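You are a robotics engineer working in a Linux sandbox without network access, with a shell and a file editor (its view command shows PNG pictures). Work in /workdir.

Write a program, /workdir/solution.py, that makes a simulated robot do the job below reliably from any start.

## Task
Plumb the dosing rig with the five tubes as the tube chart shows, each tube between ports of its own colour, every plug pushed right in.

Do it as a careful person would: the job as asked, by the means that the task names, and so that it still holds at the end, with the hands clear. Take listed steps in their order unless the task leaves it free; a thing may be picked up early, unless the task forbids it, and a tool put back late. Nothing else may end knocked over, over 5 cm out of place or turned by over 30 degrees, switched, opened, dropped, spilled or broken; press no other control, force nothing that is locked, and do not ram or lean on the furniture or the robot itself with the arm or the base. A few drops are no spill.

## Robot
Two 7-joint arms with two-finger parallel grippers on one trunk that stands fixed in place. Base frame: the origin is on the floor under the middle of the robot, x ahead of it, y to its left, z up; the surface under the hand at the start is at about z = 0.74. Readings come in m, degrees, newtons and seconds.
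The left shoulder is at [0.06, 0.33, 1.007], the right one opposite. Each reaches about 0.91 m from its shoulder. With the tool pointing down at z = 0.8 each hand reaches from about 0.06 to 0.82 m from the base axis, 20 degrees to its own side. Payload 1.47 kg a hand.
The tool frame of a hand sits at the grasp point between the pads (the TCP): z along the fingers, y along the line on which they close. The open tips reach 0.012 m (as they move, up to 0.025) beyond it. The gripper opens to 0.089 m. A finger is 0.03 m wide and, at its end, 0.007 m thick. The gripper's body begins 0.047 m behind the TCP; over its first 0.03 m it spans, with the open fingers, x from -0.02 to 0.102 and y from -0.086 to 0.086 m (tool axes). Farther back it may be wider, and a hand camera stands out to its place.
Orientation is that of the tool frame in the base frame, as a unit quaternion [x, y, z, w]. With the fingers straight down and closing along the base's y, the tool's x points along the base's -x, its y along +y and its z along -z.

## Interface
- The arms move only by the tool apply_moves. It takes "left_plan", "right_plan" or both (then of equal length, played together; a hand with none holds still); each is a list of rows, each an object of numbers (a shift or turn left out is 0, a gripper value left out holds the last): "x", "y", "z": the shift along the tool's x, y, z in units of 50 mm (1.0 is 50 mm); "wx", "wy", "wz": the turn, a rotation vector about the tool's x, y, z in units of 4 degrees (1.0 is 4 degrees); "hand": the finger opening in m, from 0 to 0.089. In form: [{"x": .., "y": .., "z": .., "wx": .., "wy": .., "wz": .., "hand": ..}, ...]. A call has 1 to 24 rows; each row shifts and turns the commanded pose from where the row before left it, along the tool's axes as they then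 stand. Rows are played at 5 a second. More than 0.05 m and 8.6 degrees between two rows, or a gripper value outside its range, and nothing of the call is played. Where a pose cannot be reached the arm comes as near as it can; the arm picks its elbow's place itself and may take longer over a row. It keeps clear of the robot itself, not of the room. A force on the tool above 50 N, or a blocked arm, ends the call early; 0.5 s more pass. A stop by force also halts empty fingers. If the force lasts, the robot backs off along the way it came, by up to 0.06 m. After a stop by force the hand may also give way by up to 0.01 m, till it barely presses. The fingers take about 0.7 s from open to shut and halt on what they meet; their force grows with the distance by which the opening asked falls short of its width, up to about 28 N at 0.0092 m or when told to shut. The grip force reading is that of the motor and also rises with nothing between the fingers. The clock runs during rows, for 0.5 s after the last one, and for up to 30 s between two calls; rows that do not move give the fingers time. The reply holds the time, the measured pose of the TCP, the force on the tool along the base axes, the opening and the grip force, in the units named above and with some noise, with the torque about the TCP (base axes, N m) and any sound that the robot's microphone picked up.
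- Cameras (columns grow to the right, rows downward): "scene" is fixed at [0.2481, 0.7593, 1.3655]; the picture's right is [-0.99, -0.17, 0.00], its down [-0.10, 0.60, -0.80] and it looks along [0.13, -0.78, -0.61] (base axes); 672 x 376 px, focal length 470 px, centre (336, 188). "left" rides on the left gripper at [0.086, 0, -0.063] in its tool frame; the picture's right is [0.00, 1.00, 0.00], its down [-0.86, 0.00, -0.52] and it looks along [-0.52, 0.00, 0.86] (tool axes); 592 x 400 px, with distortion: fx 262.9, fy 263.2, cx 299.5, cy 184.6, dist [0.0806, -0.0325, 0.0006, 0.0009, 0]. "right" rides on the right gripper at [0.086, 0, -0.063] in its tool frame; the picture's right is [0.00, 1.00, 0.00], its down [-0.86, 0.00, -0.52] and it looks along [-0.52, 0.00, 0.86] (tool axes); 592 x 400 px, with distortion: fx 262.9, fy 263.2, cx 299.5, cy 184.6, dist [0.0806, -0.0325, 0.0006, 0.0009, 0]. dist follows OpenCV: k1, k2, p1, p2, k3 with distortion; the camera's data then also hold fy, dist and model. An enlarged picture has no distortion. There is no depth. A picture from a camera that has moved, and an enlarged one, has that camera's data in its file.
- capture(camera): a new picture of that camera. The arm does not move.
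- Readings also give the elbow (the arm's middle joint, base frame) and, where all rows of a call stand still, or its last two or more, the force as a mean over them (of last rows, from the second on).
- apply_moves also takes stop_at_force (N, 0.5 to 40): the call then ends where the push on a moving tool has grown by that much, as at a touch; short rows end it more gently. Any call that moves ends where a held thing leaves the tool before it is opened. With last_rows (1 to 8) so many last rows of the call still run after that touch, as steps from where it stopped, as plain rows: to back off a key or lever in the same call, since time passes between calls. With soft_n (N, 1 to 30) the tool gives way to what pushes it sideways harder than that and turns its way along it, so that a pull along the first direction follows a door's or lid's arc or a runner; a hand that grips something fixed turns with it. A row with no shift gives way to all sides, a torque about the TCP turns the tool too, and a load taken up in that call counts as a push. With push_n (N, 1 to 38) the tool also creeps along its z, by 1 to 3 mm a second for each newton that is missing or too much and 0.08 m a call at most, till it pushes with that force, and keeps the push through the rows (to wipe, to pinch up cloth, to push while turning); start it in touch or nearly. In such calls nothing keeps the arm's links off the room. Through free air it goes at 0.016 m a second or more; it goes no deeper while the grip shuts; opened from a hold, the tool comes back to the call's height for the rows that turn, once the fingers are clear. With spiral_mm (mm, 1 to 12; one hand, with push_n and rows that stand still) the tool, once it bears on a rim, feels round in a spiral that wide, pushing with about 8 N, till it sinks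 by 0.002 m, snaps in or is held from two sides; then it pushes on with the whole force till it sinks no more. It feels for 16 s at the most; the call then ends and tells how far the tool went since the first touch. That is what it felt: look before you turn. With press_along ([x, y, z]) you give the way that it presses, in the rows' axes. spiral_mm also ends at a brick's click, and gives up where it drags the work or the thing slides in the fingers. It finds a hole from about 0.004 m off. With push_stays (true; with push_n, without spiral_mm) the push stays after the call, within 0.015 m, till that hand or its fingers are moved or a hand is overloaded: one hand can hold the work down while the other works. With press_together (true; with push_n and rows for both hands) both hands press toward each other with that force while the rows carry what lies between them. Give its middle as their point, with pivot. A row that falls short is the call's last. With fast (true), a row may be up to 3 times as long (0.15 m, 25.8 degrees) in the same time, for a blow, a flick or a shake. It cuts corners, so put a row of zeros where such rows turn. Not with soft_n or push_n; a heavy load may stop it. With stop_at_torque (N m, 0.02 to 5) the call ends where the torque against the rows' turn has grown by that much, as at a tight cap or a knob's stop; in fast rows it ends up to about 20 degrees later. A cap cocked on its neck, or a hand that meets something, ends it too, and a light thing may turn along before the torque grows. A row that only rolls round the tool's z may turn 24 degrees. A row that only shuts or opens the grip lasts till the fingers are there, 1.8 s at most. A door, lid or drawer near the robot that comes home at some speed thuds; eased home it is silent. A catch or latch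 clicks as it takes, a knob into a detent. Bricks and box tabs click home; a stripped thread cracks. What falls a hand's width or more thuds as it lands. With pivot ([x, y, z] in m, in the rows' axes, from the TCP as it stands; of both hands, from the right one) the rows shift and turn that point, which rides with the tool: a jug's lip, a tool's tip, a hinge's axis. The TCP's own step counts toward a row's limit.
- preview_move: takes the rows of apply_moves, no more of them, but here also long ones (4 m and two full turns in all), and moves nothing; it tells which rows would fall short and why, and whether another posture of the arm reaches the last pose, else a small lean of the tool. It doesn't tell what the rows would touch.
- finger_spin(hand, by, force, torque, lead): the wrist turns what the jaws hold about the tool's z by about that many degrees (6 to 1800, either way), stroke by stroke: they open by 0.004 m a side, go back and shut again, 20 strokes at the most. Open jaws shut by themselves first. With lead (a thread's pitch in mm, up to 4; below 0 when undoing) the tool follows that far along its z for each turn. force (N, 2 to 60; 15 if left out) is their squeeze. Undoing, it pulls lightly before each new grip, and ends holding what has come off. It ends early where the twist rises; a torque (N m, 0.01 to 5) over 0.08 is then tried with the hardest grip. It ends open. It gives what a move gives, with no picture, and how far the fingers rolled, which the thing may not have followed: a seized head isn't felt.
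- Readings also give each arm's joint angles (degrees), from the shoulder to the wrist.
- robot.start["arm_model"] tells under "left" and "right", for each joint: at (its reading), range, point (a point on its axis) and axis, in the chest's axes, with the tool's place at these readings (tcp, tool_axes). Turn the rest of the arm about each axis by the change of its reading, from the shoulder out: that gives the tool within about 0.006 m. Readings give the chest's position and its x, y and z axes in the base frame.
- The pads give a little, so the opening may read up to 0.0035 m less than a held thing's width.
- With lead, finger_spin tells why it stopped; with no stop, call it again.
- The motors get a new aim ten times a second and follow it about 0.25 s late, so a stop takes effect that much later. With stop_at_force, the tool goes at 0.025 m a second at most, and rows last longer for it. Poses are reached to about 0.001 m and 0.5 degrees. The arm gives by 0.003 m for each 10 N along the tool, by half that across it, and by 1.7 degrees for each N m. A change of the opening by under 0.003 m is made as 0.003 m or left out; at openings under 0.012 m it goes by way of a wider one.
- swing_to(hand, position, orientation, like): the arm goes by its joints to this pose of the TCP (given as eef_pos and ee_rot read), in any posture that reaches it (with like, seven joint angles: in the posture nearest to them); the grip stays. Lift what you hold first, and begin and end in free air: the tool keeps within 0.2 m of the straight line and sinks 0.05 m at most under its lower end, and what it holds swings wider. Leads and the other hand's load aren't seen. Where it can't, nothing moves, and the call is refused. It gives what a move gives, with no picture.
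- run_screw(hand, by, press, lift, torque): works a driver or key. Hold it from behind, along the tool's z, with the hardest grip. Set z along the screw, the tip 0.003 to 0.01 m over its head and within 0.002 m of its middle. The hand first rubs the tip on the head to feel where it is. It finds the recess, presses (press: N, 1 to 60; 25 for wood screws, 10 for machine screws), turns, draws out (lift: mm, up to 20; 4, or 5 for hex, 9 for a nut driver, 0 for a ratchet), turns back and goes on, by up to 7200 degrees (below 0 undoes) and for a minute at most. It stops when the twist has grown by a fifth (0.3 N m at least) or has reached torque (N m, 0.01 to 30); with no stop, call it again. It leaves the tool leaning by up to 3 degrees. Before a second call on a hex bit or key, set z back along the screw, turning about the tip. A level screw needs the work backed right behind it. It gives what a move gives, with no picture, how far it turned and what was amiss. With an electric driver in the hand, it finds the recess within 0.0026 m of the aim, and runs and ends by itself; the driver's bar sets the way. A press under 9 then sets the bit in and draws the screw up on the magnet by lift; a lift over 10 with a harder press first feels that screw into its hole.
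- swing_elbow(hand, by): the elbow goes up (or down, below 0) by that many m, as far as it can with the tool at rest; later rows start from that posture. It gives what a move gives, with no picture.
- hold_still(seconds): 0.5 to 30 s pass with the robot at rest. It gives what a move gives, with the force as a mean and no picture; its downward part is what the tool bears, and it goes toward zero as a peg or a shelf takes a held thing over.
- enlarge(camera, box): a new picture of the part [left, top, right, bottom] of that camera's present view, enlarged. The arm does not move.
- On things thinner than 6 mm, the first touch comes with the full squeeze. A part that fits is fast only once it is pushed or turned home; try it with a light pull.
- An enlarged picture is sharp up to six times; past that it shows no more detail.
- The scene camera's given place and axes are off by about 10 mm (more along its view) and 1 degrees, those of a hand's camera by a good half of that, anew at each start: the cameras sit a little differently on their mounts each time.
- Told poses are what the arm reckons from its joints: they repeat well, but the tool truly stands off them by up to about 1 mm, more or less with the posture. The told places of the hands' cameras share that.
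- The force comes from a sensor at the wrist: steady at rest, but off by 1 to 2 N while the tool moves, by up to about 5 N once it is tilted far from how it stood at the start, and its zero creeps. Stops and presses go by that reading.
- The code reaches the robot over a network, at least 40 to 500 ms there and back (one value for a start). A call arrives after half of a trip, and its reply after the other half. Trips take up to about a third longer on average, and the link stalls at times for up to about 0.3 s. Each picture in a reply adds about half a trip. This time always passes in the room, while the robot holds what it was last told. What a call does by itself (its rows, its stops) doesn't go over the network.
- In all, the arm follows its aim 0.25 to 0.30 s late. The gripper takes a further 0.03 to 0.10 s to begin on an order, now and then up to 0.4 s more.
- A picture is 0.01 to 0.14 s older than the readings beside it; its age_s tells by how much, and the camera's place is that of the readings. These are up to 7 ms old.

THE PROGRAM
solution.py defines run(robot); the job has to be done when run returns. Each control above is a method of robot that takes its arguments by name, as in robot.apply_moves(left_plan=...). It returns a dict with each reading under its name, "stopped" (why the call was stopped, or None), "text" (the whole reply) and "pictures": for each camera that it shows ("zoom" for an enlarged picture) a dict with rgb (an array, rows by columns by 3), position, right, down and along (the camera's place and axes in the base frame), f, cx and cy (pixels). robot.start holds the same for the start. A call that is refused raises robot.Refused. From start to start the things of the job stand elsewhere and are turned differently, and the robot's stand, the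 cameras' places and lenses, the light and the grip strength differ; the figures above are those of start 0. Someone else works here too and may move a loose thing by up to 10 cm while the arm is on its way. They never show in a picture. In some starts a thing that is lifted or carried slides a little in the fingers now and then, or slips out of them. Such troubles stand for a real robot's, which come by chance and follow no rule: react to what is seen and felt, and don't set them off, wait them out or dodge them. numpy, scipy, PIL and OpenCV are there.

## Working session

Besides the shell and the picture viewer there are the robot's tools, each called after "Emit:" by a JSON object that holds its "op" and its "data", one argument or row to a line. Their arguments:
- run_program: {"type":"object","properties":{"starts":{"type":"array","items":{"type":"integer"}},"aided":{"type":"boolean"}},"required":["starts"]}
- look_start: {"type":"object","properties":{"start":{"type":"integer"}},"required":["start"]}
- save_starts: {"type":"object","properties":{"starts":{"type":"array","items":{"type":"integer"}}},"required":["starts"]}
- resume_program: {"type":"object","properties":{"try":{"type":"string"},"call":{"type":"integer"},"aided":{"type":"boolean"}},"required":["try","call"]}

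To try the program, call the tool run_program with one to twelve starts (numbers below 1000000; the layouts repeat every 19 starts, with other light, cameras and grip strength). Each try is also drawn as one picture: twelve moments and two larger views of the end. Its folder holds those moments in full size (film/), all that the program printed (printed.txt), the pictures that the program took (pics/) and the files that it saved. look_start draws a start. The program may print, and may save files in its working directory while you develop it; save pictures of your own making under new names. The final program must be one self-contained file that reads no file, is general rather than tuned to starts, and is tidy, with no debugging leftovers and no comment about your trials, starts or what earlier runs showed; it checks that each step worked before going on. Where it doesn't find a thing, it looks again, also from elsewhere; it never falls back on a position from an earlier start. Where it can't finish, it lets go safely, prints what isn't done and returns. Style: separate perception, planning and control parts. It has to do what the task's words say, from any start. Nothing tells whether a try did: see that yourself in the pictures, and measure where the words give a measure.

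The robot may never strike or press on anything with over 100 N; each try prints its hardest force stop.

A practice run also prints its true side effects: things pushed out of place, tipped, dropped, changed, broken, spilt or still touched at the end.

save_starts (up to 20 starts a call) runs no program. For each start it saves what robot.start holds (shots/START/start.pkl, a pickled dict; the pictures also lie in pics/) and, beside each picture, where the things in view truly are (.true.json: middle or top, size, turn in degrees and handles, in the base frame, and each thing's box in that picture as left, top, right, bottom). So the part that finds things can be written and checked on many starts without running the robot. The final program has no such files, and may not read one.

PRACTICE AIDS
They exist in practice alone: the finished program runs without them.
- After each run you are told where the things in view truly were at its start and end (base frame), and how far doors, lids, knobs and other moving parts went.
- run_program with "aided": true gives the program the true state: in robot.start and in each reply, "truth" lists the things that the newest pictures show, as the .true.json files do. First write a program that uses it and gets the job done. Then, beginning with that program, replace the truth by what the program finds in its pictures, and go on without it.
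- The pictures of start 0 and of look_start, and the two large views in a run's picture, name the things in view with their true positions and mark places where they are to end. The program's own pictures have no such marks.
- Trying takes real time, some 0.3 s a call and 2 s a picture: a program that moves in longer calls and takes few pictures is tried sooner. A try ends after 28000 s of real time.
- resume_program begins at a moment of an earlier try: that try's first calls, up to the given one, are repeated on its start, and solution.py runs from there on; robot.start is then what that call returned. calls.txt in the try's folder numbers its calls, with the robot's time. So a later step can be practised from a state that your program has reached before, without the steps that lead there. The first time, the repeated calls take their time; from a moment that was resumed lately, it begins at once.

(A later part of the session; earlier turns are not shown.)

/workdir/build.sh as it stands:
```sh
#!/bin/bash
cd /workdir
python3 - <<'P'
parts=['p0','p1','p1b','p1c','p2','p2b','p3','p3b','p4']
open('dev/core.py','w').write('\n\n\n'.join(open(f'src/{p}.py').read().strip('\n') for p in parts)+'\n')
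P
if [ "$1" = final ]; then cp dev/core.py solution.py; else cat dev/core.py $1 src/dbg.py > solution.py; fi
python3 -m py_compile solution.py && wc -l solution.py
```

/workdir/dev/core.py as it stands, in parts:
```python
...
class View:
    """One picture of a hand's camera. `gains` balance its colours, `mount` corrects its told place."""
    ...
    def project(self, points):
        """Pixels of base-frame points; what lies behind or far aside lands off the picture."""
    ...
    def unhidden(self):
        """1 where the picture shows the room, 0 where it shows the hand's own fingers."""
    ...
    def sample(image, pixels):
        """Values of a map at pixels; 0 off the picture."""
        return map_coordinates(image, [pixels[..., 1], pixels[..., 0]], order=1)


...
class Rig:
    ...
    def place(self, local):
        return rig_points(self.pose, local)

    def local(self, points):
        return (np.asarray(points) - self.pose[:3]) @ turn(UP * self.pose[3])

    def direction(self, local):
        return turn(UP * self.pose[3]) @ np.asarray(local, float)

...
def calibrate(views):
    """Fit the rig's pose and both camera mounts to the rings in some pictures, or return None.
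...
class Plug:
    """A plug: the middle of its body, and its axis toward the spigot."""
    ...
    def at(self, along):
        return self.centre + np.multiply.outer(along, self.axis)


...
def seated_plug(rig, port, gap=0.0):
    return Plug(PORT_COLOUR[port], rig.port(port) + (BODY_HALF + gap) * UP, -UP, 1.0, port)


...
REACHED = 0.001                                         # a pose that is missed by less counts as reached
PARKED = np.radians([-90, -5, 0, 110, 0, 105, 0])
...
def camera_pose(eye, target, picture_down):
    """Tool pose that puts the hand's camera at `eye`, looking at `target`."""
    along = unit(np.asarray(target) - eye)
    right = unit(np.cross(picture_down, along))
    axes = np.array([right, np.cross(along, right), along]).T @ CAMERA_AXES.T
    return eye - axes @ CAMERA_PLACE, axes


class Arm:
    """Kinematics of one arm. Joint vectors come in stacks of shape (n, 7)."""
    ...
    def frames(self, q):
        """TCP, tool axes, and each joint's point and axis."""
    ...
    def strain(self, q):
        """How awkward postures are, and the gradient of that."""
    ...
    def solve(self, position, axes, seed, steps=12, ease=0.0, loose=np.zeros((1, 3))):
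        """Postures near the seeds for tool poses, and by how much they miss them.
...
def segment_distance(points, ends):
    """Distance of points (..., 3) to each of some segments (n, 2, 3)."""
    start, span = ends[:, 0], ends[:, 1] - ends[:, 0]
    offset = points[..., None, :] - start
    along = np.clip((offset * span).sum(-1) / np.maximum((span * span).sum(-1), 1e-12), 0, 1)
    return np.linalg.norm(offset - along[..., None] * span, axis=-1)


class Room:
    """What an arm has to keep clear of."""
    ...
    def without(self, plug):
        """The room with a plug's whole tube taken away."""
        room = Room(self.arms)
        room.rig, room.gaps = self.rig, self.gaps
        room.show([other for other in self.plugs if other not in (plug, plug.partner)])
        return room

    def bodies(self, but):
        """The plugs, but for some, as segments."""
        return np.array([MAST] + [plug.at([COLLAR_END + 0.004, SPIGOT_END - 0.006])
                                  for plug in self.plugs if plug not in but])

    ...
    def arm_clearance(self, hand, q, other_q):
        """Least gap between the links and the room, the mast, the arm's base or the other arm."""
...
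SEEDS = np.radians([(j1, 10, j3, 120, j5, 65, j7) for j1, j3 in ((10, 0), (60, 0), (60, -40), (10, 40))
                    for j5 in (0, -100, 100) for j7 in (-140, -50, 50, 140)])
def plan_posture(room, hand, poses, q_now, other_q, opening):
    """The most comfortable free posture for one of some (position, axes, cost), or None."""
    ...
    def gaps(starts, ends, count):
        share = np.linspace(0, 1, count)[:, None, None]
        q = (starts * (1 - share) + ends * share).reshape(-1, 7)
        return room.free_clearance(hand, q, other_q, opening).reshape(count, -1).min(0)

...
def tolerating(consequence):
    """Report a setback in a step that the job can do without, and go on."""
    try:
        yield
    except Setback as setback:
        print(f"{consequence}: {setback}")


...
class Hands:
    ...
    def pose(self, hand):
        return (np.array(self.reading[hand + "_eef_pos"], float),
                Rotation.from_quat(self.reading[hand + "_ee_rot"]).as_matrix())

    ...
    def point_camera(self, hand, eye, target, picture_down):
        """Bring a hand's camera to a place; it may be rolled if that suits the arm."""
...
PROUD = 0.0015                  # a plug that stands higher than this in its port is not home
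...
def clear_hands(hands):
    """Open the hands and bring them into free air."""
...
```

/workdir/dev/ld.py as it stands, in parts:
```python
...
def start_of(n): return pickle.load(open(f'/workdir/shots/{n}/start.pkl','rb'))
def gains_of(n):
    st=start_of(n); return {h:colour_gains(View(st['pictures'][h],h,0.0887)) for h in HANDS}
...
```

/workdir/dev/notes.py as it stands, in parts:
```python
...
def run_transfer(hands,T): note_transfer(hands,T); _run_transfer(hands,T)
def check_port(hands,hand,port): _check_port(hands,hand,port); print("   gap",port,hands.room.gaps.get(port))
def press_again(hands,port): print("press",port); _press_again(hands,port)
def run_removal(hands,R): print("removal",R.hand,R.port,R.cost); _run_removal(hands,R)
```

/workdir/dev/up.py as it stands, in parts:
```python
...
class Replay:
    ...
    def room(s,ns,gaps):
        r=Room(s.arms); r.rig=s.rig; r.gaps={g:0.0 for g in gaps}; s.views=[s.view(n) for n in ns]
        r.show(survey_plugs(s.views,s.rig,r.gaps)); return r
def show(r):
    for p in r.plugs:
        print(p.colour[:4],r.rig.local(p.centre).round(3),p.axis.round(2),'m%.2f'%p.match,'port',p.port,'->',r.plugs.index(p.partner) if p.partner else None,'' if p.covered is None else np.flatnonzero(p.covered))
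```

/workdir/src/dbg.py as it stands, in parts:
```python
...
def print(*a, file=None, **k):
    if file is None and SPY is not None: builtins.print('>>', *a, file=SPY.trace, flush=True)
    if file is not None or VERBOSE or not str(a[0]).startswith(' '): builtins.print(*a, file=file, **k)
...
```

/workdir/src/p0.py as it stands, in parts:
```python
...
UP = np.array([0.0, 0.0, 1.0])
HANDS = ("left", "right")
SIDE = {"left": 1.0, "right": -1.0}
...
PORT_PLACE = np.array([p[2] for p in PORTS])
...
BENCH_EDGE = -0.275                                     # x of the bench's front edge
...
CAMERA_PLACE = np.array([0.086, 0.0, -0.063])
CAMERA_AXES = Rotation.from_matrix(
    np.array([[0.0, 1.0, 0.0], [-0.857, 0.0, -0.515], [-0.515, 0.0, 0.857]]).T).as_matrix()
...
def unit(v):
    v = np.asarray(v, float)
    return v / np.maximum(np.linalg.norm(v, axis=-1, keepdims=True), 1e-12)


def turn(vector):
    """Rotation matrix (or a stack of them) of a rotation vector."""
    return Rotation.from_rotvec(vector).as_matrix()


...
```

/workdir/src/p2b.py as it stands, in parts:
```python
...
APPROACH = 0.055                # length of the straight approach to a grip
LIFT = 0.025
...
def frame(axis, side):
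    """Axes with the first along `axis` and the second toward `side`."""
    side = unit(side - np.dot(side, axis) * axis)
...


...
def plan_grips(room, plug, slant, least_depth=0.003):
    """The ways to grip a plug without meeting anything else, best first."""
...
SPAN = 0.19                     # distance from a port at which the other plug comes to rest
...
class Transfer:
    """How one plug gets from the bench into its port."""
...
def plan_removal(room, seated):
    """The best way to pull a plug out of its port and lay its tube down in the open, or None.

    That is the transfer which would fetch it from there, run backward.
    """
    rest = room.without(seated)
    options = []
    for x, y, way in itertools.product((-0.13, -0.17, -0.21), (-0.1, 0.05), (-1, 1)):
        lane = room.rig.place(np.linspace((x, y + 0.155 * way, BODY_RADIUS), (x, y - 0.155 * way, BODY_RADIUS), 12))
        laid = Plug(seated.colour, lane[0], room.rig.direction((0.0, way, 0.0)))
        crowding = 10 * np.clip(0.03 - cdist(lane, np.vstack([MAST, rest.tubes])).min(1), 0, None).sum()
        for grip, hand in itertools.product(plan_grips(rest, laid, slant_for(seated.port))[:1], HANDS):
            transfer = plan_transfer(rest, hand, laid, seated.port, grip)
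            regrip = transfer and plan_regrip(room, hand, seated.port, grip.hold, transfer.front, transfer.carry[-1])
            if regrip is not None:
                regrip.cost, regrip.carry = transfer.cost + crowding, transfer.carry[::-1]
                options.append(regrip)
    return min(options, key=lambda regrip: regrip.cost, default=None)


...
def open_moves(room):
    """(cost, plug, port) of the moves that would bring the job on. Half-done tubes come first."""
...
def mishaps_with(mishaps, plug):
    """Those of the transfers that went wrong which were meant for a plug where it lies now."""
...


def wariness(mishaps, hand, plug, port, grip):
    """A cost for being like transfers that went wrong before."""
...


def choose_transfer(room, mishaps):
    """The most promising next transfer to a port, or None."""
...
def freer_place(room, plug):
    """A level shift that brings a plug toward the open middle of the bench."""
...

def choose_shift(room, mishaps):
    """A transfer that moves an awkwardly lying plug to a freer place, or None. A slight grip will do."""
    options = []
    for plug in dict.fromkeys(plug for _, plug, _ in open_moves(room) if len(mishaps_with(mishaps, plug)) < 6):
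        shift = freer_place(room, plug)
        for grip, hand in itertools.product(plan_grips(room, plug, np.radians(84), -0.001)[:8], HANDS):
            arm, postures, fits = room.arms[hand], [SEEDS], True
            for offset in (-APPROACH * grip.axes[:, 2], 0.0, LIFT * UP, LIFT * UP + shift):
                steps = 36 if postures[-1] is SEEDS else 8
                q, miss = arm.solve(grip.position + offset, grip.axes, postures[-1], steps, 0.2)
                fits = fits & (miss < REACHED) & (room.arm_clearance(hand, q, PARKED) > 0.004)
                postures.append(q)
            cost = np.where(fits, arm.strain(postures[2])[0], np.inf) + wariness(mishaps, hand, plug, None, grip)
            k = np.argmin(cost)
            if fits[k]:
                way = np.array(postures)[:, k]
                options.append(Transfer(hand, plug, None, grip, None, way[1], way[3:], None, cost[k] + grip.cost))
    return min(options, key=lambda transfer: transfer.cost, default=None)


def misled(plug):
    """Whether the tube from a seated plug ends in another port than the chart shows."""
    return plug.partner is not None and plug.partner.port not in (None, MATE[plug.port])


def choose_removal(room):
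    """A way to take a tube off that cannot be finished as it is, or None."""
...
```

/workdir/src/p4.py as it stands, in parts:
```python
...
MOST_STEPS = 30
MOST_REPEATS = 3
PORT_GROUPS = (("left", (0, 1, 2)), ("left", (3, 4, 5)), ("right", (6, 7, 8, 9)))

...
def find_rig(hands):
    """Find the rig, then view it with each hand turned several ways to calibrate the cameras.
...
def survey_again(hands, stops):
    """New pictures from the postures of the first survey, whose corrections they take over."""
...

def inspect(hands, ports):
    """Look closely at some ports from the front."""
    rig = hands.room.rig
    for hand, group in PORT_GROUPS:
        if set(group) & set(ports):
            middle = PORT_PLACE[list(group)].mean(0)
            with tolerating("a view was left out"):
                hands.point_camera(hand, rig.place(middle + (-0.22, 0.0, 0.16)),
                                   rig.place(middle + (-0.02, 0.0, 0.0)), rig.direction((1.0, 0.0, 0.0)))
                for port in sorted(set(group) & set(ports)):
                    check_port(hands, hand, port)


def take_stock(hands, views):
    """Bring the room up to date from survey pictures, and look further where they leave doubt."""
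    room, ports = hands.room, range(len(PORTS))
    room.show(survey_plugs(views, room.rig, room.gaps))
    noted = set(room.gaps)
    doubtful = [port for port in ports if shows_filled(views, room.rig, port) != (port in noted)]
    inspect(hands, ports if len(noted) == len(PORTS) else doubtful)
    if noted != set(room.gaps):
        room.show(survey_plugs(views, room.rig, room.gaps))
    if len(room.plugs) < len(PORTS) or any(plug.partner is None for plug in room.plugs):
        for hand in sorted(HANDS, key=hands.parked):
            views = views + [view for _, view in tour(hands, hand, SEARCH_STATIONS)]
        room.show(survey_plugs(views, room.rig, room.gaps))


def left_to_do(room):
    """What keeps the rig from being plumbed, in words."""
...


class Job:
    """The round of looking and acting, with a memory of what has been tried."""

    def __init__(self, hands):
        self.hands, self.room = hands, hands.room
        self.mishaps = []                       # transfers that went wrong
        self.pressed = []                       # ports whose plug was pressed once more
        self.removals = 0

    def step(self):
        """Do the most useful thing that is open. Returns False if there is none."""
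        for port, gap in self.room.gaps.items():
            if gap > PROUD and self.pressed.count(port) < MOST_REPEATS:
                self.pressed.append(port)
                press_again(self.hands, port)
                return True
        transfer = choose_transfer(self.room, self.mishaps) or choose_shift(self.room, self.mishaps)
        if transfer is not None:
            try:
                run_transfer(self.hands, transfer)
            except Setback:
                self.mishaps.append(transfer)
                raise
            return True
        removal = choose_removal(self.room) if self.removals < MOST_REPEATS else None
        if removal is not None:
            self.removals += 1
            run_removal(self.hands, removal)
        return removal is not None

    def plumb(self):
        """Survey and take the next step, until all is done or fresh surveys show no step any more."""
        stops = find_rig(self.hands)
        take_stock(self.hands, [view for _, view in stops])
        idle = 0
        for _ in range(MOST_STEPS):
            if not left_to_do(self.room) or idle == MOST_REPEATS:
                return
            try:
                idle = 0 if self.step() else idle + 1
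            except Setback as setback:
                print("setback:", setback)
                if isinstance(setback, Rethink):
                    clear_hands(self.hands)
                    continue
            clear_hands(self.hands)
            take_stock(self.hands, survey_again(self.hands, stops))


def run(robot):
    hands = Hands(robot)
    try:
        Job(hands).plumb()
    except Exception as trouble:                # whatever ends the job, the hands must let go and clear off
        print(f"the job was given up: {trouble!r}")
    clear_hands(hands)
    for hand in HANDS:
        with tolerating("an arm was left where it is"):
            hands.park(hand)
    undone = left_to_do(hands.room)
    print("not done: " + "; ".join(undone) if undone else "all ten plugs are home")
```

View /workdir/pics/m.png

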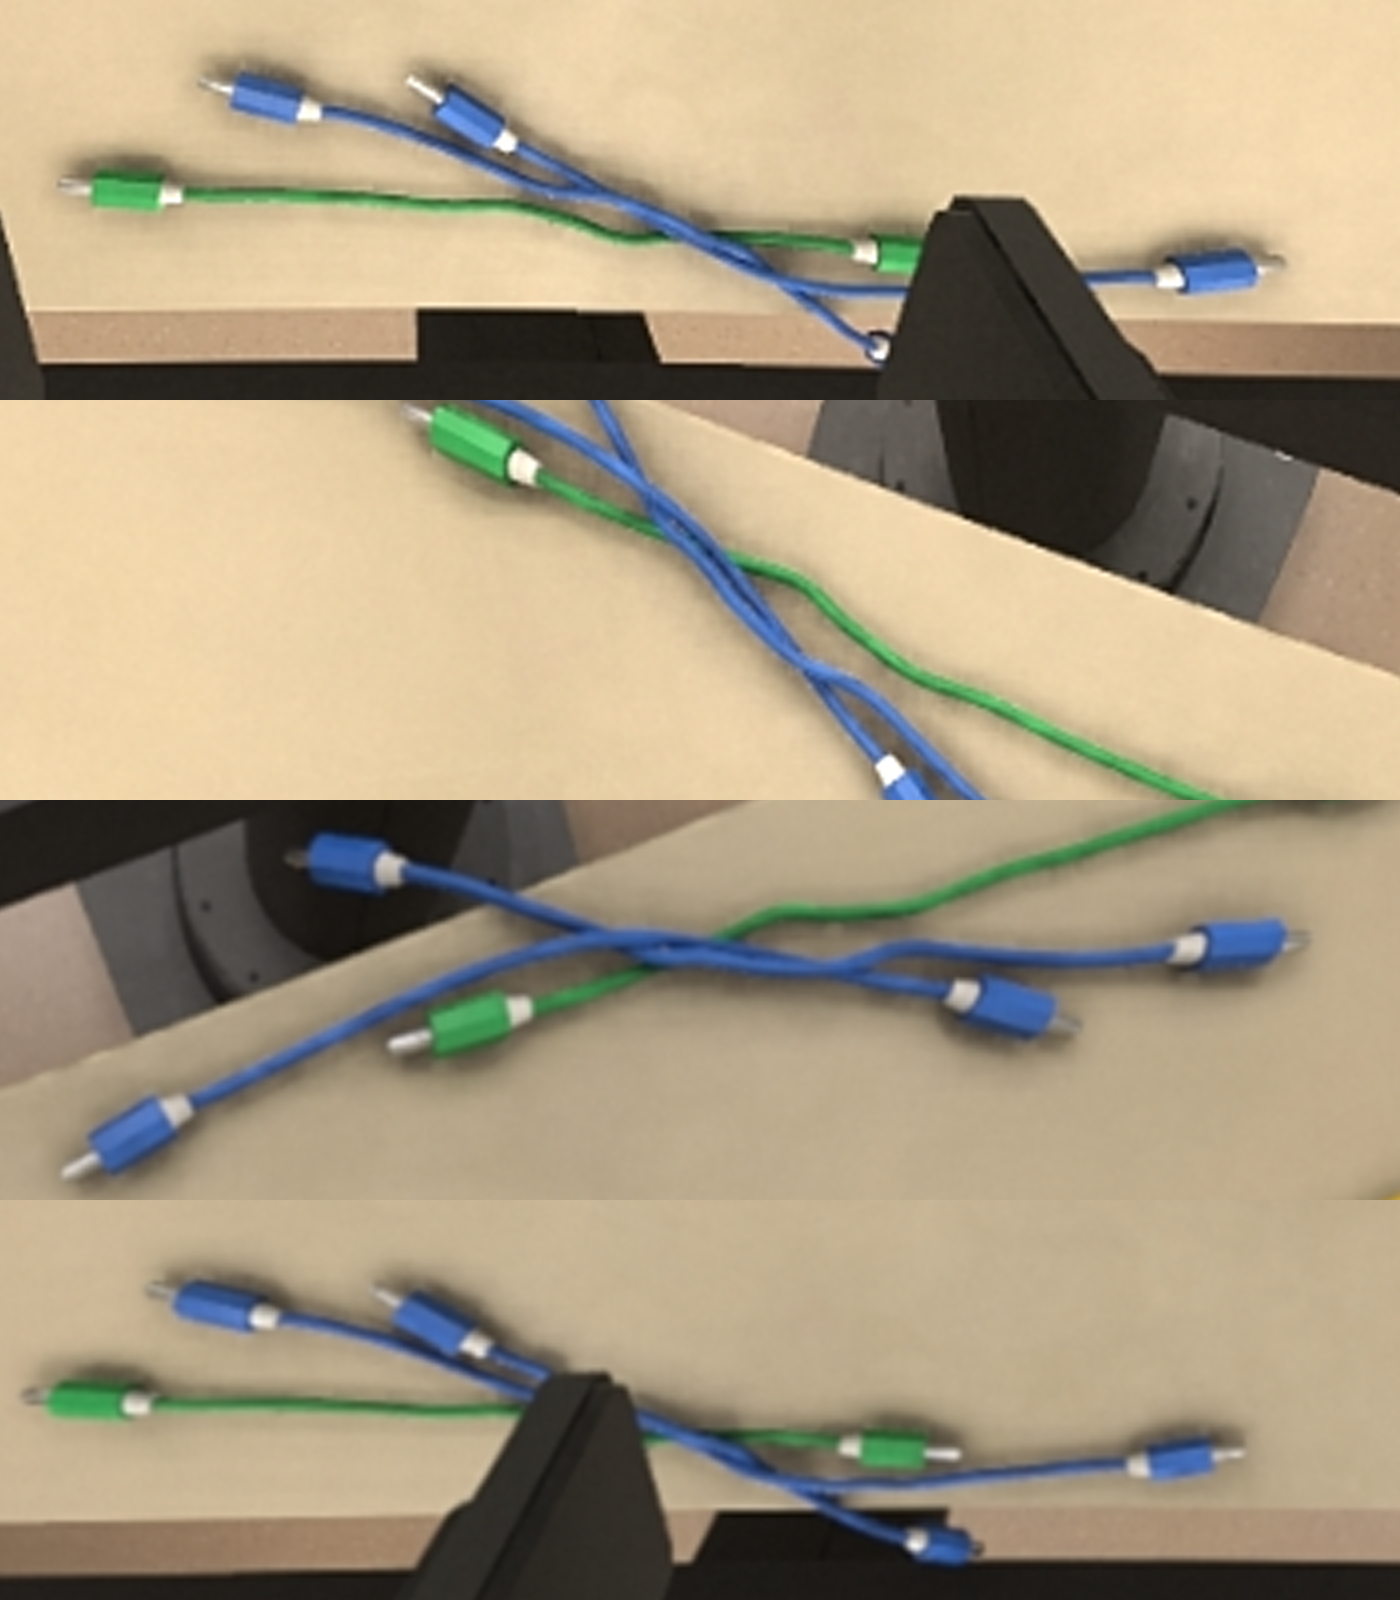

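```bash
cd /workdir && python3 - <<'E'
def sub(f,a,b):
    s=open(f).read(); assert s.count(a)==1,(f,a,s.count(a)); open(f,'w').write(s.replace(a,b))
s=open('src/p2b.py').read()
i=s.index('def choose_shift('); j=s.index('def misled(')
s=s[:i]+'''def inward_place(room, plug):
    """A level shift of a plug that draws the other end of its tube well onto the bench."""
    level = np.array([1.0, 1.0, 0.0])
    start, end = room.rig.local([plug.centre, plug.partner.centre]) * level
    places = np.array([(x, y, 0.0) for x in (-0.09, -0.11, -0.13, -0.15) for y in np.arange(-0.39, 0.32, 0.02)])
    pulled = np.clip(np.linalg.norm(places - end, axis=1) - np.linalg.norm(start - end), 0, None)
    drawn = end + pulled[:, None] * unit(places - end)
    beside = segment_distance(room.rig.place(places), room.bodies(but=[plug])).min(1)
    cost = (40 * np.clip(BENCH_EDGE + 0.06 - drawn[:, 0], 0, None) + 40 * np.clip(0.035 - beside, 0, None)
            + 3 * np.linalg.norm(places - start, axis=1) + 5 * np.clip(places[:, 0] + 0.11, 0, None))
    return room.rig.direction(places[np.argmin(cost)] - start)


def plan_shifts(room, mishaps, plug, shift, least_depth):
    """Transfers that move a plug along the bench by some shift."""
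    options = []
    for grip, hand in itertools.product(plan_grips(room, plug, np.radians(84), least_depth)[:8], HANDS):
        arm, postures, fits = room.arms[hand], [SEEDS], True
        for offset in (-APPROACH * grip.axes[:, 2], 0.0, *np.linspace(LIFT * UP, LIFT * UP + shift, 4)):
            steps = 36 if postures[-1] is SEEDS else 8
            q, miss = arm.solve(grip.position + offset, grip.axes, postures[-1], steps, 0.2)
            fits = fits & (miss < REACHED) & (room.arm_clearance(hand, q, PARKED) > 0.004)
            postures.append(q)
        cost = np.where(fits, arm.strain(postures[2])[0], np.inf) + wariness(mishaps, hand, plug, None, grip)
        k = np.argmin(cost)
        if fits[k]:
            way = np.array(postures)[:, k]
            options.append(Transfer(hand, plug, None, grip, None, way[1], way[3:], None, cost[k] + grip.cost))
    return options


def choose_rescue(room, mishaps):
    """A transfer that draws in a loose tube which hangs over the bench's edge, or None.

    Such a tube would fall as soon as another one that touches it is lifted.
    """
    options = []
    for plug in room.plugs:
        if plug.port is None and plug.partner is not None and len(mishaps_with(mishaps, plug)) < 3:
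            own, other = room.rig.local([plug.centre, plug.partner.centre])[:, 0]
            if other < BENCH_EDGE < own:
                options += plan_shifts(room, mishaps, plug, inward_place(room, plug), 0.003)
    return min(options, key=lambda transfer: transfer.cost, default=None)


def choose_shift(room, mishaps):
    """A transfer that moves an awkwardly lying plug to a freer place, or None. A slight grip will do."""
    options = []
    for plug in dict.fromkeys(plug for _, plug, _ in open_moves(room) if len(mishaps_with(mishaps, plug)) < 6):
        options += plan_shifts(room, mishaps, plug, freer_place(room, plug), -0.001)
    return min(options, key=lambda transfer: transfer.cost, default=None)


'''+s[j:]
open('src/p2b.py','w').write(s)
sub('src/p2b.py','''    rest = room.without(seated)
    options = []
''','''    rest = room.without(seated)
    anchor = seated.partner if seated.partner is not None and seated.partner.port is not None else None
    options = []
''')
sub('src/p2b.py','''        laid = Plug(seated.colour, lane[0], room.rig.direction((0.0, way, 0.0)))
''','''        laid = Plug(seated.colour, lane[0], room.rig.direction((0.0, way, 0.0)), partner=anchor)
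        if anchor is not None and np.linalg.norm((laid.centre - anchor.centre)[:2]) > SPAN + 0.02:
            continue
''')
s=open('src/p4.py').read()
i=s.index('def inspect('); j=s.index('def take_stock(')
s=s[:i]+'''def look_at_ports(hands, hand, ports, middle, offset):
    """Check some ports from a camera place that lies by an offset off their middle, in the rig's frame."""
    rig = hands.room.rig
    with tolerating("a view was left out"):
        hands.point_camera(hand, rig.place(middle + offset), rig.place(middle + (-0.02, 0.0, 0.0)),
                           rig.direction((1.0, 0.0, 0.0)))
        for port in ports:
            check_port(hands, hand, port)


def inspect(hands, ports):
    """Look closely at some ports. One that shows no plug gets a look of its own, as a finger may have hidden it."""
    for hand, group in PORT_GROUPS:
        wanted = sorted(set(group) & set(ports))
        if wanted:
            look_at_ports(hands, hand, wanted, PORT_PLACE[wanted].mean(0), (-0.22, 0.0, 0.16))
        for port in wanted:
            if port not in hands.room.gaps:
                look_at_ports(hands, hand, [port], PORT_PLACE[port], (-0.18, 0.02 * SIDE[hand], 0.17))


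'''+s[j:]
i=s.index('class Job:'); j=s.index('def run(')
s=s[:i]+'''class Job:
    """The round of looking and acting, with a memory of what has been tried."""

    def __init__(self, hands):
        self.hands, self.room = hands, hands.room
        self.mishaps = []                       # transfers that went wrong
        self.pressed = []                       # ports whose plug was pressed once more
        self.rescues = 0
        self.removals = 0
        self.idle = 0                           # surveys in a row that showed no step to take

    def next_transfer(self):
        """The next plug to move: first a tube that might fall, last a plug that is only in an awkward place."""
        rescue = choose_rescue(self.room, self.mishaps) if self.rescues < MOST_REPEATS else None
        self.rescues += rescue is not None
        return rescue or choose_transfer(self.room, self.mishaps) or choose_shift(self.room, self.mishaps)

    def step(self):
        """Do the most useful thing that is open. Returns False if there is none."""
        for port, gap in self.room.gaps.items():
            if gap > PROUD and self.pressed.count(port) < MOST_REPEATS:
                self.pressed.append(port)
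                press_again(self.hands, port)
                return True
        transfer = self.next_transfer()
        if transfer is not None:
            try:
                run_transfer(self.hands, transfer)
            except Setback:
                self.mishaps.append(transfer)
                raise
            return True
        removal = choose_removal(self.room) if self.idle and self.removals < MOST_REPEATS else None
        if removal is not None:
            self.removals += 1
            run_removal(self.hands, removal)
        return removal is not None

    def plumb(self):
        """Survey and take the next step, until all is done or fresh surveys show no step any more."""
        stops = find_rig(self.hands)
        take_stock(self.hands, [view for _, view in stops])
        for _ in range(MOST_STEPS):
            if not left_to_do(self.room) or self.idle == MOST_REPEATS:
                return
            try:
                self.idle = 0 if self.step() else self.idle + 1
            except Setback as setback:
                print("setback:", setback)
                self.idle = 0
                if isinstance(setback, Rethink):
                    clear_hands(self.hands)
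                    continue
            clear_hands(self.hands)
            take_stock(self.hands, survey_again(self.hands, stops))


'''+s[j:]
open('src/p4.py','w').write(s)
E
./build.sh dev/notes.py; cat > dev/t71.py <<'E'
from up import *
R=Replay('029_start109')
for ns,g in (([14,16,30,33],[]),([144,146,149,152],[4,6])):
    r=R.room(ns,g); show(r); t=time.time(); T=choose_rescue(r,[]); print(time.time()-t)
    print(T.hand,r.rig.local(T.plug.centre),r.rig.local(T.plug.centre+inward_place(r,T.plug)),T.cost,T.grip.cost,np.degrees(T.carry).round())
E
cd dev; python3 t71.py
```

```text
2303 solution.py
gree [-0.258 -0.099  0.008] [-0.11 -0.99  0.  ] m0.70 port None -> 2 [ 8  9 10 11 12]
gree [-0.132  0.257  0.009] [0.14 0.99 0.1 ] m0.68 port None -> 3 []
gree [-0.232  0.208  0.008] [0.08 1.   0.02] m0.67 port None -> 0 [33 34 35 36 37]
gree [-0.169 -0.049  0.009] [-0.12 -0.99  0.11] m0.67 port None -> 1 []
blue [-0.2    0.074  0.008] [0.54 0.84 0.02] m0.68 port None -> 5 []
blue [-0.263 -0.216  0.008] [ 0.13 -0.99  0.03] m0.67 port None -> 4 []
blue [-0.192  0.152  0.008] [0.25 0.97 0.03] m0.67 port None -> 7 [19 20 21 22 23 24 25 26 27 28 29 30 31 32]
blue [-0.321 -0.118 -0.01 ] [-0.55 -0.79 -0.29] m0.49 port None -> 6 [12 13 14 15 16 17 18 19 20 21 22 23 24 25]
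yell [-0.088  0.243  0.009] [-0.04  1.    0.05] m0.65 port None -> 9 []
yell [-0.076 -0.065  0.009] [ 0.03 -1.    0.08] m0.65 port None -> 8 []
1.260394811630249
left [-0.192   0.1519  0.0081] [-0.09    0.31    0.0081] 0.43911794542565685 0.2902279673535115 [[ 32.  -3.   6. 154. -12.  34. -55.]
 [ 26.  -4.   1. 154. -15.  32. -64.]
 [ 19.  -2.  -2. 152. -16.  31. -74.]
 [ 12.   2.  -4. 149. -16.  30. -83.]]
gree [-0.    -0.021  0.069] [-0. -0. -1.] m1.00 port 4 -> 1 []
gree [ 0.014 -0.12   0.053] [-0. -0. -1.] m1.00 port 6 -> 0 []
gree [-0.258 -0.099  0.008] [-0.09 -0.99  0.06] m0.68 port None -> 3 [ 8  9 10 11 12]
gree [-0.231  0.208  0.008] [0.09 0.99 0.04] m0.67 port None -> 2 [33 34 35 36 37]
blue [-0.263 -0.216  0.008] [ 0.13 -0.99  0.04] m0.67 port None -> 5 []
blue [-0.201  0.074  0.008] [0.54 0.84 0.04] m0.66 port None -> 4 []
blue [-0.192  0.152  0.008] [0.25 0.97 0.04] m0.65 port None -> 7 [22 23 24 25 26 27 28 29 30 31 32]
blue [-0.322 -0.117 -0.012] [-0.56 -0.77 -0.29] m0.51 port None -> 6 [12 13 14 15 16 17 18 19 20 21 22]
yell [-0.088  0.244  0.008] [-0.04  1.    0.09] m0.67 port None -> 9 []
yell [-0.076 -0.065  0.009] [ 0.01 -1.    0.09] m0.63 port None -> 8 []
1.2468385696411133
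left [-0.1922  0.1522  0.0079] [-0.09    0.31    0.0079] 0.4565607474462554 0.31112013243870046 [[ 32.  -3.   6. 154. -13.  34. -55.]
 [ 26.  -3.   1. 154. -15.  32. -64.]
 [ 20.  -2.  -2. 152. -16.  31. -73.]
 [ 12.   2.  -4. 149. -16.  30. -82.]]
```

```bash
cd /workdir && cat > dev/t72.py <<'E'
from up import *
for n in range(19):
    st=start_of(n); g=gains_of(n); rig=calibrate([View(st['pictures'][h],h,0.0887,g[h]) for h in HANDS])
    if rig is None: print(n,'no rig'); continue
    room=Room({h:Arm(st,h) for h in HANDS}); room.rig=rig; room.gaps={k:0 for k in range(10)}
    out=[]
    for hand,group in PORT_GROUPS:
        for ports,off in [(list(group),(-0.22,0,0.16))]+[([p],(-0.18,0.02*SIDE[hand],0.17)) for p in group]:
            m=PORT_PLACE[ports].mean(0); eye,target=rig.place(m+off),rig.place(m+(-0.02,0,0))
            poses=[(*camera_pose(eye,target,turn(UP*roll)@rig.direction((1.0,0,0))),0.7*abs(roll)) for roll in (0.0,-0.35,0.35,-0.8,0.8)]
            q=plan_posture(room,hand,poses,PARKED,PARKED,0.089)
            if q is None: out.append('--'); continue
            tcp,tool=(a[0] for a in room.arms[hand].frames(q[None])[:2]); r_,d_,a_=(tool@CAMERA_AXES).T
            v=View(dict(st['pictures'][hand],position=tcp+tool@CAMERA_PLACE,right=r_,down=d_,along=a_),hand,0.089)
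            hid=[p for p in ports if v.sample(v.unhidden(),v.project(seated_plug(rig,p).at([-0.021,0,0.013]))).min()<0.99]
            out.append(('G' if len(ports)>1 else '')+'%.1f'%room.arms[hand].strain(q[None])[0][0]+(str(hid) if hid else ''))
    print(n,rig.pose[:2].round(2),' '.join(out))
E
cd dev; python3 t72.py
```

```text
0 no rig
1 no rig
2 [0.48 0.1 ] G0.2 0.2 0.3 0.1 G0.1 0.1 0.0 0.0 G0.1[9] 0.1 0.1 0.1 0.1
3 no rig
4 [0.48 0.1 ] G0.2 0.3 0.2 0.1 G0.1 0.0 0.0 0.0 G0.1[9] 0.1 0.1 0.1 0.1
5 no rig
6 [ 0.48 -0.05] G0.0 0.1 0.0 0.0 G0.1 0.0 0.0 0.0 G0.2 0.2 0.3 0.4 0.1
7 no rig
8 [0.53 0.05] G0.1 0.4 0.2 0.1 G0.0 0.0 0.0 0.0 G0.1[9] 0.1 0.2 0.3 0.3
9 no rig
10 no rig
11 [0.62 0.09] G0.2 0.3 0.4 0.4 G0.1 0.5 0.1 0.0 G0.1[9] 0.0 0.1 0.3 0.4
12 [0.47 0.15] G0.3 0.2 0.4 0.3 G0.2 0.1 0.1 0.0 G0.1[9] 0.1 0.1 0.1 0.1
13 [0.58 0.09] G0.1 0.5 0.5 0.5 G0.1 0.3 0.1 0.0 G0.1[9] 0.0 0.1 0.4 0.5
14 [ 0.52 -0.  ] G0.1 0.2 0.1 0.0 G0.0 0.0 0.0 0.0 G0.2[9] 0.2 0.3 0.3 0.3
15 [0.53 0.04] G0.1 0.5 0.2 0.1 G0.0 0.0 0.0 0.0 G0.1[9] 0.1 0.2 0.3 0.3
16 [ 0.52 -0.01] G0.1 0.3 0.1 0.0 G0.0 0.0 0.0 0.0 G0.2[9] 0.2 0.2 0.3 0.3
17 no rig
18 [ 0.52 -0.01] G0.0 0.2 0.1 0.0 G0.0 0.0 0.0 0.0 G0.2[9] 0.2 0.3 0.3 0.3
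```

```bash
cd /workdir && sed -i 's/("right", (6, 7, 8, 9)))/("right", (6, 7, 8)), ("right", (9,)))/' src/p4.py && ./build.sh dev/notes.py && cd dev && sed -i 's/    if rig is None: print(n,.no rig.); continue/    if rig is None: rig=Rig(np.array([[0.628,0.045,0.74,0],[0.628,0.095,0.74,0],[0.578,-0.005,0.74,0],[0.478,-0.055,0.74,0],[0.628,-0.055,0.74,0]][n%5]),{})/' t72.py && python3 t72.py
```

```text
2303 solution.py
0 [0.63 0.04] G0.1 0.4 0.4 0.3 G0.0 0.1 0.0 0.0 G0.1 0.1 0.3 0.5 0.3 0.4
1 [0.63 0.1 ] G0.3 0.3 0.4 0.4 G0.1 0.4 0.1 0.0 G0.1 0.0 0.1 0.2 0.1 0.4
2 [0.48 0.1 ] G0.2 0.2 0.3 0.1 G0.1 0.1 0.0 0.0 G0.1 0.1 0.1 0.1 0.1 0.1
3 [ 0.48 -0.06] G0.0 0.1 0.0 0.0 G0.1 0.0 0.0 0.0 G0.2 0.2 0.3 0.4 0.3 0.1
4 [0.48 0.1 ] G0.2 0.3 0.2 0.1 G0.1 0.0 0.0 0.0 G0.1 0.1 0.1 0.1 0.3 0.1
5 [0.63 0.04] G0.1 0.4 0.4 0.3 G0.0 0.1 0.0 0.0 G0.1 0.1 0.3 0.5 0.3 0.4
6 [ 0.48 -0.05] G0.0 0.1 0.0 0.0 G0.1 0.0 0.0 0.0 G0.2 0.2 0.3 0.4 0.3 0.1
7 [ 0.58 -0.  ] G0.1 0.5 0.4 0.1 G0.0 0.0 0.0 0.0 G0.1 0.5 0.4 0.4 0.2 0.5
8 [0.53 0.05] G0.1 0.4 0.2 0.1 G0.0 0.0 0.0 0.0 G0.1 0.1 0.2 0.3 0.2 0.3
9 [ 0.63 -0.06] G0.0 0.4 0.2 0.0 G0.0 0.0 0.0 0.0 G0.1 0.3 0.3 0.3 0.1 0.3
10 [0.63 0.04] G0.1 0.4 0.4 0.3 G0.0 0.1 0.0 0.0 G0.1 0.1 0.3 0.5 0.3 0.4
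11 [0.62 0.09] G0.2 0.3 0.4 0.4 G0.1 0.5 0.1 0.0 G0.1 0.0 0.1 0.3 0.1 0.4
12 [0.47 0.15] G0.3 0.2 0.4 0.3 G0.2 0.1 0.1 0.0 G0.1 0.1 0.1 0.1 0.1 0.1
13 [0.58 0.09] G0.1 0.5 0.5 0.5 G0.1 0.3 0.1 0.0 G0.1 0.0 0.1 0.4 0.1 0.5
14 [ 0.52 -0.  ] G0.1 0.2 0.1 0.0 G0.0 0.0 0.0 0.0 G0.1 0.2 0.3 0.3 0.1 0.3
15 [0.53 0.04] G0.1 0.5 0.2 0.1 G0.0 0.0 0.0 0.0 G0.1 0.1 0.2 0.3 0.2 0.3
16 [ 0.52 -0.01] G0.1 0.3 0.1 0.0 G0.0 0.0 0.0 0.0 G0.1 0.2 0.2 0.3 0.1 0.3
17 [ 0.58 -0.  ] G0.1 0.5 0.4 0.1 G0.0 0.0 0.0 0.0 G0.1 0.5 0.4 0.4 0.2 0.5
18 [ 0.52 -0.01] G0.0 0.2 0.1 0.0 G0.0 0.0 0.0 0.0 G0.1 0.2 0.3 0.3 0.1 0.3
```

Emit:
{"op": "run_program", "data": {
  "starts": [109,106,14,71,90,128],
  "aided": true
}}

```text
start 109: the program ran to its end; ended at 1350 s after 764 calls; force stops 0; side effects: do blue tube3 a on the floor; do blue tube3 b on the floor; picture: runs/030_start109/film.png
truly, at the start (base frame, m): green tube middle [0.282, 0.049, 0.743]; green tube plug middle [0.297, 0.205, 0.747], turned 174.0 degrees; green tube plug middle [0.27, -0.108, 0.747], turned -4.0 degrees; blue tube middle [0.272, -0.07, 0.75]; blue tube plug middle [0.33, 0.072, 0.747], turned -35.0 degrees; blue tube plug middle [0.265, -0.224, 0.747], turned -170.0 degrees; green tube middle [0.377, 0.099, 0.743]; green tube plug middle [0.397, 0.255, 0.747], turned 172.0 degrees; green tube plug middle [0.359, -0.057, 0.747], turned -6.0 degrees; blue tube middle [0.282, 0.004, 0.747]; blue tube plug middle [0.337, 0.15, 0.748], turned -22.0 degrees; blue tube plug middle [0.202, -0.121, 0.717], turned -142.0 degrees; yellow tube middle [0.446, 0.084, 0.743]; yellow tube plug middle [0.44, 0.241, 0.747], turned 175.0 degrees; yellow tube plug middle [0.453, -0.073, 0.747],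 turned 6.0 degrees; tube chart middle [0.748, 0.034, 0.873], turned -101.0 degrees
truly, at the end (base frame, m): green tube middle [0.537, -0.075, 0.882]; green tube plug middle [0.528, -0.026, 0.806], turned -58.0 degrees; green tube plug middle [0.542, -0.125, 0.79], turned -1.0 degrees; blue tube middle [0.532, 0.066, 0.894]; blue tube plug middle [0.53, 0.13, 0.816], turned -107.0 degrees; blue tube plug middle [0.528, 0.016, 0.806], turned -146.0 degrees; green tube middle [0.526, 0.135, 0.89]; green tube plug middle [0.53, 0.205, 0.816], turned 93.0 degrees; green tube plug middle [0.528, 0.058, 0.806], turned -157.0 degrees; blue tube middle [0.185, -0.354, 0.005]; blue tube plug middle [0.047, -0.298, 0.008], turned -80.0 degrees; yellow tube middle [0.539, -0.23, 0.89]; yellow tube plug middle [0.534, -0.295, 0.83], turned 48.0 degrees; yellow tube plug middle [0.542, -0.205, 0.79], turned 176.0 degrees; pressure bar middle [0.33, -0.695, 0.754], turned -88.0 degrees; rubbing finger middle [0.4, 0.67, 0.778], turned -90.0 degrees
not done: pump OUT blue has no plug; mixer IN blue has no plug
calls 762 wall 1359 cpu 187

start 106: the program ran to its end; ended at 1189 s after 584 calls; force stops 0; side effects: none; picture: runs/030_start106/film.png
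truly, at the start (base frame, m): green tube middle [0.395, 0.121, 0.743]; green tube plug middle [0.413, 0.277, 0.747], turned 173.0 degrees; green tube plug middle [0.379, -0.035, 0.747], turned -6.0 degrees; blue tube middle [0.401, 0.027, 0.743]; blue tube plug middle [0.414, 0.184, 0.747], turned 170.0 degrees; blue tube plug middle [0.388, -0.129, 0.747], turned 2.0 degrees; green tube middle [0.452, 0.112, 0.743]; green tube plug middle [0.45, 0.269, 0.747], turned -180.0 degrees; green tube plug middle [0.455, -0.045, 0.747], turned 2.0 degrees; blue tube middle [0.515, 0.007, 0.743]; blue tube plug middle [0.486, 0.161, 0.747], turned -173.0 degrees; blue tube plug middle [0.544, -0.147, 0.747], turned 15.0 degrees; yellow tube middle [0.536, 0.195, 0.743]; yellow tube plug middle [0.514, 0.351, 0.747], turned -179.0 degrees; yellow tube plug middle [0.558, 0.04, 0.747], turned 12.0 degrees; purple carpet specimen middle [0.51, 0.525, 0.745], turned -92.0 degrees
truly, at the end (base frame, m): green tube middle [0.629, 0.227, 0.89]; green tube plug middle [0.63, 0.305, 0.816], turned -29.0 degrees; green tube plug middle [0.627, 0.158, 0.806], turned 117.0 degrees; blue tube middle [0.632, 0.175, 0.894]; blue tube plug middle [0.63, 0.23, 0.816], turned 63.0 degrees; blue tube plug middle [0.628, 0.116, 0.806], turned -168.0 degrees; green tube middle [0.636, 0.017, 0.883]; green tube plug middle [0.628, 0.074, 0.806], turned -37.0 degrees; green tube plug middle [0.642, -0.025, 0.79], turned 159.0 degrees; blue tube middle [0.639, -0.029, 0.881]; blue tube plug middle [0.628, 0.032, 0.806], turned -29.0 degrees; blue tube plug middle [0.642, -0.065, 0.79], turned 147.0 degrees; yellow tube middle [0.641, -0.13, 0.89]; yellow tube plug middle [0.642, -0.105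, 0.79], turned 0.0 degrees; yellow tube plug middle [0.634, -0.195, 0.83], turned -157.0 degrees
all ten plugs are home
calls 584 wall 1180 cpu 121

start 14: the program ran to its end; ended at 1168 s after 630 calls; force stops 0; side effects: none; picture: runs/030_start14/film.png
truly, at the start (base frame, m): green tube middle [0.282, 0.049, 0.743]; green tube plug middle [0.297, 0.205, 0.747], turned 174.0 degrees; green tube plug middle [0.27, -0.108, 0.747], turned -4.0 degrees; blue tube middle [0.272, -0.07, 0.75]; blue tube plug middle [0.33, 0.072, 0.747], turned -35.0 degrees; blue tube plug middle [0.265, -0.224, 0.747], turned -170.0 degrees; green tube middle [0.377, 0.099, 0.743]; green tube plug middle [0.397, 0.255, 0.747], turned 172.0 degrees; green tube plug middle [0.359, -0.057, 0.747], turned -6.0 degrees; blue tube middle [0.282, 0.004, 0.747]; blue tube plug middle [0.336, 0.15, 0.748], turned -21.0 degrees; blue tube plug middle [0.202, -0.12, 0.717], turned -142.0 degrees; yellow tube middle [0.446, 0.084, 0.743]; yellow tube plug middle [0.44, 0.241, 0.747], turned 175.0 degrees; yellow tube plug middle [0.453, -0.073, 0.747], turned 6.0 degrees; purple carpet specimen middle [0.41, 0.425, 0.745], turned -92.0 degrees
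truly, at the end (base frame, m): green tube middle [0.53, 0.136, 0.89]; green tube plug middle [0.53, 0.205, 0.816], turned 81.0 degrees; green tube plug middle [0.528, 0.058, 0.806], turned -173.0 degrees; blue tube middle [0.529, 0.068, 0.893]; blue tube plug middle [0.53, 0.13, 0.816], turned 83.0 degrees; blue tube plug middle [0.528, 0.016, 0.806], turned 76.0 degrees; green tube middle [0.545, -0.081, 0.882]; green tube plug middle [0.528, -0.026, 0.806], turned -46.0 degrees; green tube plug middle [0.542, -0.125, 0.79], turned 176.0 degrees; blue tube middle [0.545, -0.117, 0.88]; blue tube plug middle [0.542, -0.165, 0.79], turned -4.0 degrees; blue tube plug middle [0.528, -0.068, 0.806], turned -124.0 degrees; yellow tube middle [0.537, -0.229, 0.89]; yellow tube plug middle [0.534, -0.295, 0.83], turned 52.0 degrees; yellow tube plug middle [0.542, -0.205, 0.79], turned -158.0 degrees; pressure bar middle [0.33, -0.695, 0.754], turned -88.0 degrees
all ten plugs are home
calls 627 wall 1206 cpu 140

start 71: the program ran to its end; ended at 1490 s after 778 calls; force stops 0; side effects: do blue tube1 a on the floor; do blue tube1 b on the floor; picture: runs/030_start71/film.png
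truly, at the start (base frame, m): green tube middle [0.282, 0.049, 0.743]; green tube plug middle [0.297, 0.205, 0.747], turned 174.0 degrees; green tube plug middle [0.27, -0.108, 0.747], turned -4.0 degrees; blue tube middle [0.272, -0.07, 0.75]; blue tube plug middle [0.33, 0.072, 0.747], turned -35.0 degrees; blue tube plug middle [0.265, -0.224, 0.747], turned -170.0 degrees; green tube middle [0.377, 0.099, 0.743]; green tube plug middle [0.397, 0.255, 0.747], turned 172.0 degrees; green tube plug middle [0.359, -0.057, 0.747], turned -6.0 degrees; blue tube middle [0.282, 0.004, 0.747]; blue tube plug middle [0.336, 0.15, 0.748], turned -21.0 degrees; blue tube plug middle [0.202, -0.12, 0.717], turned -142.0 degrees; yellow tube middle [0.446, 0.084, 0.743]; yellow tube plug middle [0.44, 0.241, 0.747], turned 175.0 degrees; yellow tube plug middle [0.453, -0.073, 0.747], turned 6.0 degrees; white felt pad middle [0.48, -0.53, 0.755], turned -87.0 degrees
truly, at the end (base frame, m): green tube middle [0.538, -0.07, 0.881]; green tube plug middle [0.528, -0.026, 0.806], turned 100.0 degrees; green tube plug middle [0.542, -0.125, 0.79], turned 177.0 degrees; blue tube middle [0.284, -0.007, 0.003]; blue tube plug middle [0.374, -0.13, 0.008], turned 51.0 degrees; green tube middle [0.533, 0.137, 0.89]; green tube plug middle [0.53, 0.205, 0.816], turned 47.0 degrees; green tube plug middle [0.528, 0.058, 0.806], turned -135.0 degrees; blue tube middle [0.534, -0.13, 0.881]; blue tube plug middle [0.528, -0.068, 0.806], turned -59.0 degrees; blue tube plug middle [0.542, -0.165, 0.79], turned 140.0 degrees; yellow tube middle [0.539, -0.232, 0.892]; yellow tube plug middle [0.534, -0.295, 0.83], turned 58.0 degrees; yellow tube plug middle [0.542, -0.204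, 0.79], turned 119.0 degrees; pressure bar middle [0.33, -0.695, 0.754], turned -88.0 degrees; hold-down frame middle [0.313, 0.44, 0.744], turned -89.0 degrees
not done: water OUT has no plug; pump IN blue has no plug
calls 774 wall 1503 cpu 178

start 90: the program ran to its end; ended at 1714 s after 821 calls; force stops 0; side effects: none; picture: runs/030_start90/film.png
truly, at the start (base frame, m): green tube middle [0.282, 0.049, 0.743]; green tube plug middle [0.297, 0.205, 0.747], turned 174.0 degrees; green tube plug middle [0.27, -0.108, 0.747], turned -4.0 degrees; blue tube middle [0.272, -0.07, 0.75]; blue tube plug middle [0.33, 0.072, 0.747], turned -35.0 degrees; blue tube plug middle [0.265, -0.224, 0.747], turned -170.0 degrees; green tube middle [0.377, 0.099, 0.743]; green tube plug middle [0.397, 0.255, 0.747], turned 172.0 degrees; green tube plug middle [0.359, -0.057, 0.747], turned -6.0 degrees; blue tube middle [0.282, 0.004, 0.747]; blue tube plug middle [0.336, 0.15, 0.748], turned -21.0 degrees; blue tube plug middle [0.202, -0.12, 0.717], turned -142.0 degrees; yellow tube middle [0.446, 0.084, 0.743]; yellow tube plug middle [0.44, 0.241, 0.747], turned 175.0 degrees; yellow tube plug middle [0.453, -0.073, 0.747], turned 6.0 degrees; tube chart middle [0.748, 0.034, 0.873], turned -101.0 degrees
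truly, at the end (base frame, m): green tube middle [0.534, 0.127, 0.89]; green tube plug middle [0.53, 0.205, 0.816], turned -12.0 degrees; green tube plug middle [0.528, 0.058, 0.806], turned 119.0 degrees; blue tube middle [0.534, -0.12, 0.882]; blue tube plug middle [0.528, -0.068, 0.806], turned 121.0 degrees; blue tube plug middle [0.542, -0.165, 0.79], turned -18.0 degrees; green tube middle [0.534, -0.082, 0.883]; green tube plug middle [0.528, -0.026, 0.806], turned -41.0 degrees; green tube plug middle [0.542, -0.125, 0.79], turned 174.0 degrees; blue tube middle [0.532, 0.062, 0.894]; blue tube plug middle [0.53, 0.13, 0.816], turned -53.0 degrees; blue tube plug middle [0.528, 0.016, 0.806], turned -174.0 degrees; yellow tube middle [0.538, -0.229, 0.89]; yellow tube plug middle [0.534, -0.295, 0.83], turned 49.0 degrees; yellow tube plug middle [0.542, -0.205, 0.79], turned -161.0 degrees; pressure bar middle [0.33, -0.695, 0.754], turned -88.0 degrees
setback: the fingers did not get down beside the blue plug
all ten plugs are home
calls 821 wall 1708 cpu 209

start 128: the program ran to its end; ended at 1342 s after 652 calls; force stops 0; side effects: none; picture: runs/030_start128/film.png
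truly, at the start (base frame, m): green tube middle [0.282, 0.049, 0.743]; green tube plug middle [0.297, 0.205, 0.747], turned 174.0 degrees; green tube plug middle [0.27, -0.108, 0.747], turned -4.0 degrees; blue tube middle [0.272, -0.07, 0.75]; blue tube plug middle [0.33, 0.072, 0.747], turned -35.0 degrees; blue tube plug middle [0.265, -0.224, 0.747], turned -170.0 degrees; green tube middle [0.377, 0.099, 0.743]; green tube plug middle [0.397, 0.255, 0.747], turned 172.0 degrees; green tube plug middle [0.359, -0.057, 0.747], turned -6.0 degrees; blue tube middle [0.282, 0.004, 0.747]; blue tube plug middle [0.336, 0.15, 0.748], turned -21.0 degrees; blue tube plug middle [0.202, -0.12, 0.717], turned -142.0 degrees; yellow tube middle [0.446, 0.084, 0.743]; yellow tube plug middle [0.44, 0.241, 0.747], turned 175.0 degrees; yellow tube plug middle [0.453, -0.073, 0.747], turned 6.0 degrees; white felt pad middle [0.555, -0.53, 0.755], turned -92.0 degrees
truly, at the end (base frame, m): green tube middle [0.53, 0.136, 0.89]; green tube plug middle [0.53, 0.205, 0.816], turned 80.0 degrees; green tube plug middle [0.528, 0.058, 0.806], turned -163.0 degrees; blue tube middle [0.539, -0.113, 0.883]; blue tube plug middle [0.528, -0.068, 0.806], turned -4.0 degrees; blue tube plug middle [0.542, -0.165, 0.791], turned -75.0 degrees; green tube middle [0.54, -0.082, 0.883]; green tube plug middle [0.528, -0.026, 0.806], turned -41.0 degrees; green tube plug middle [0.542, -0.125, 0.79], turned 169.0 degrees; blue tube middle [0.535, 0.062, 0.893]; blue tube plug middle [0.53, 0.13, 0.816], turned -30.0 degrees; blue tube plug middle [0.528, 0.016, 0.807], turned 179.0 degrees; yellow tube middle [0.539, -0.231, 0.891]; yellow tube plug middle [0.534, -0.295, 0.83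], turned 52.0 degrees; yellow tube plug middle [0.542, -0.205, 0.79], turned 155.0 degrees; pressure bar middle [0.33, -0.695, 0.754], turned -88.0 degrees
setback: the fingers did not get down beside the blue plug
all ten plugs are home
calls 651 wall 1360 cpu 160
```

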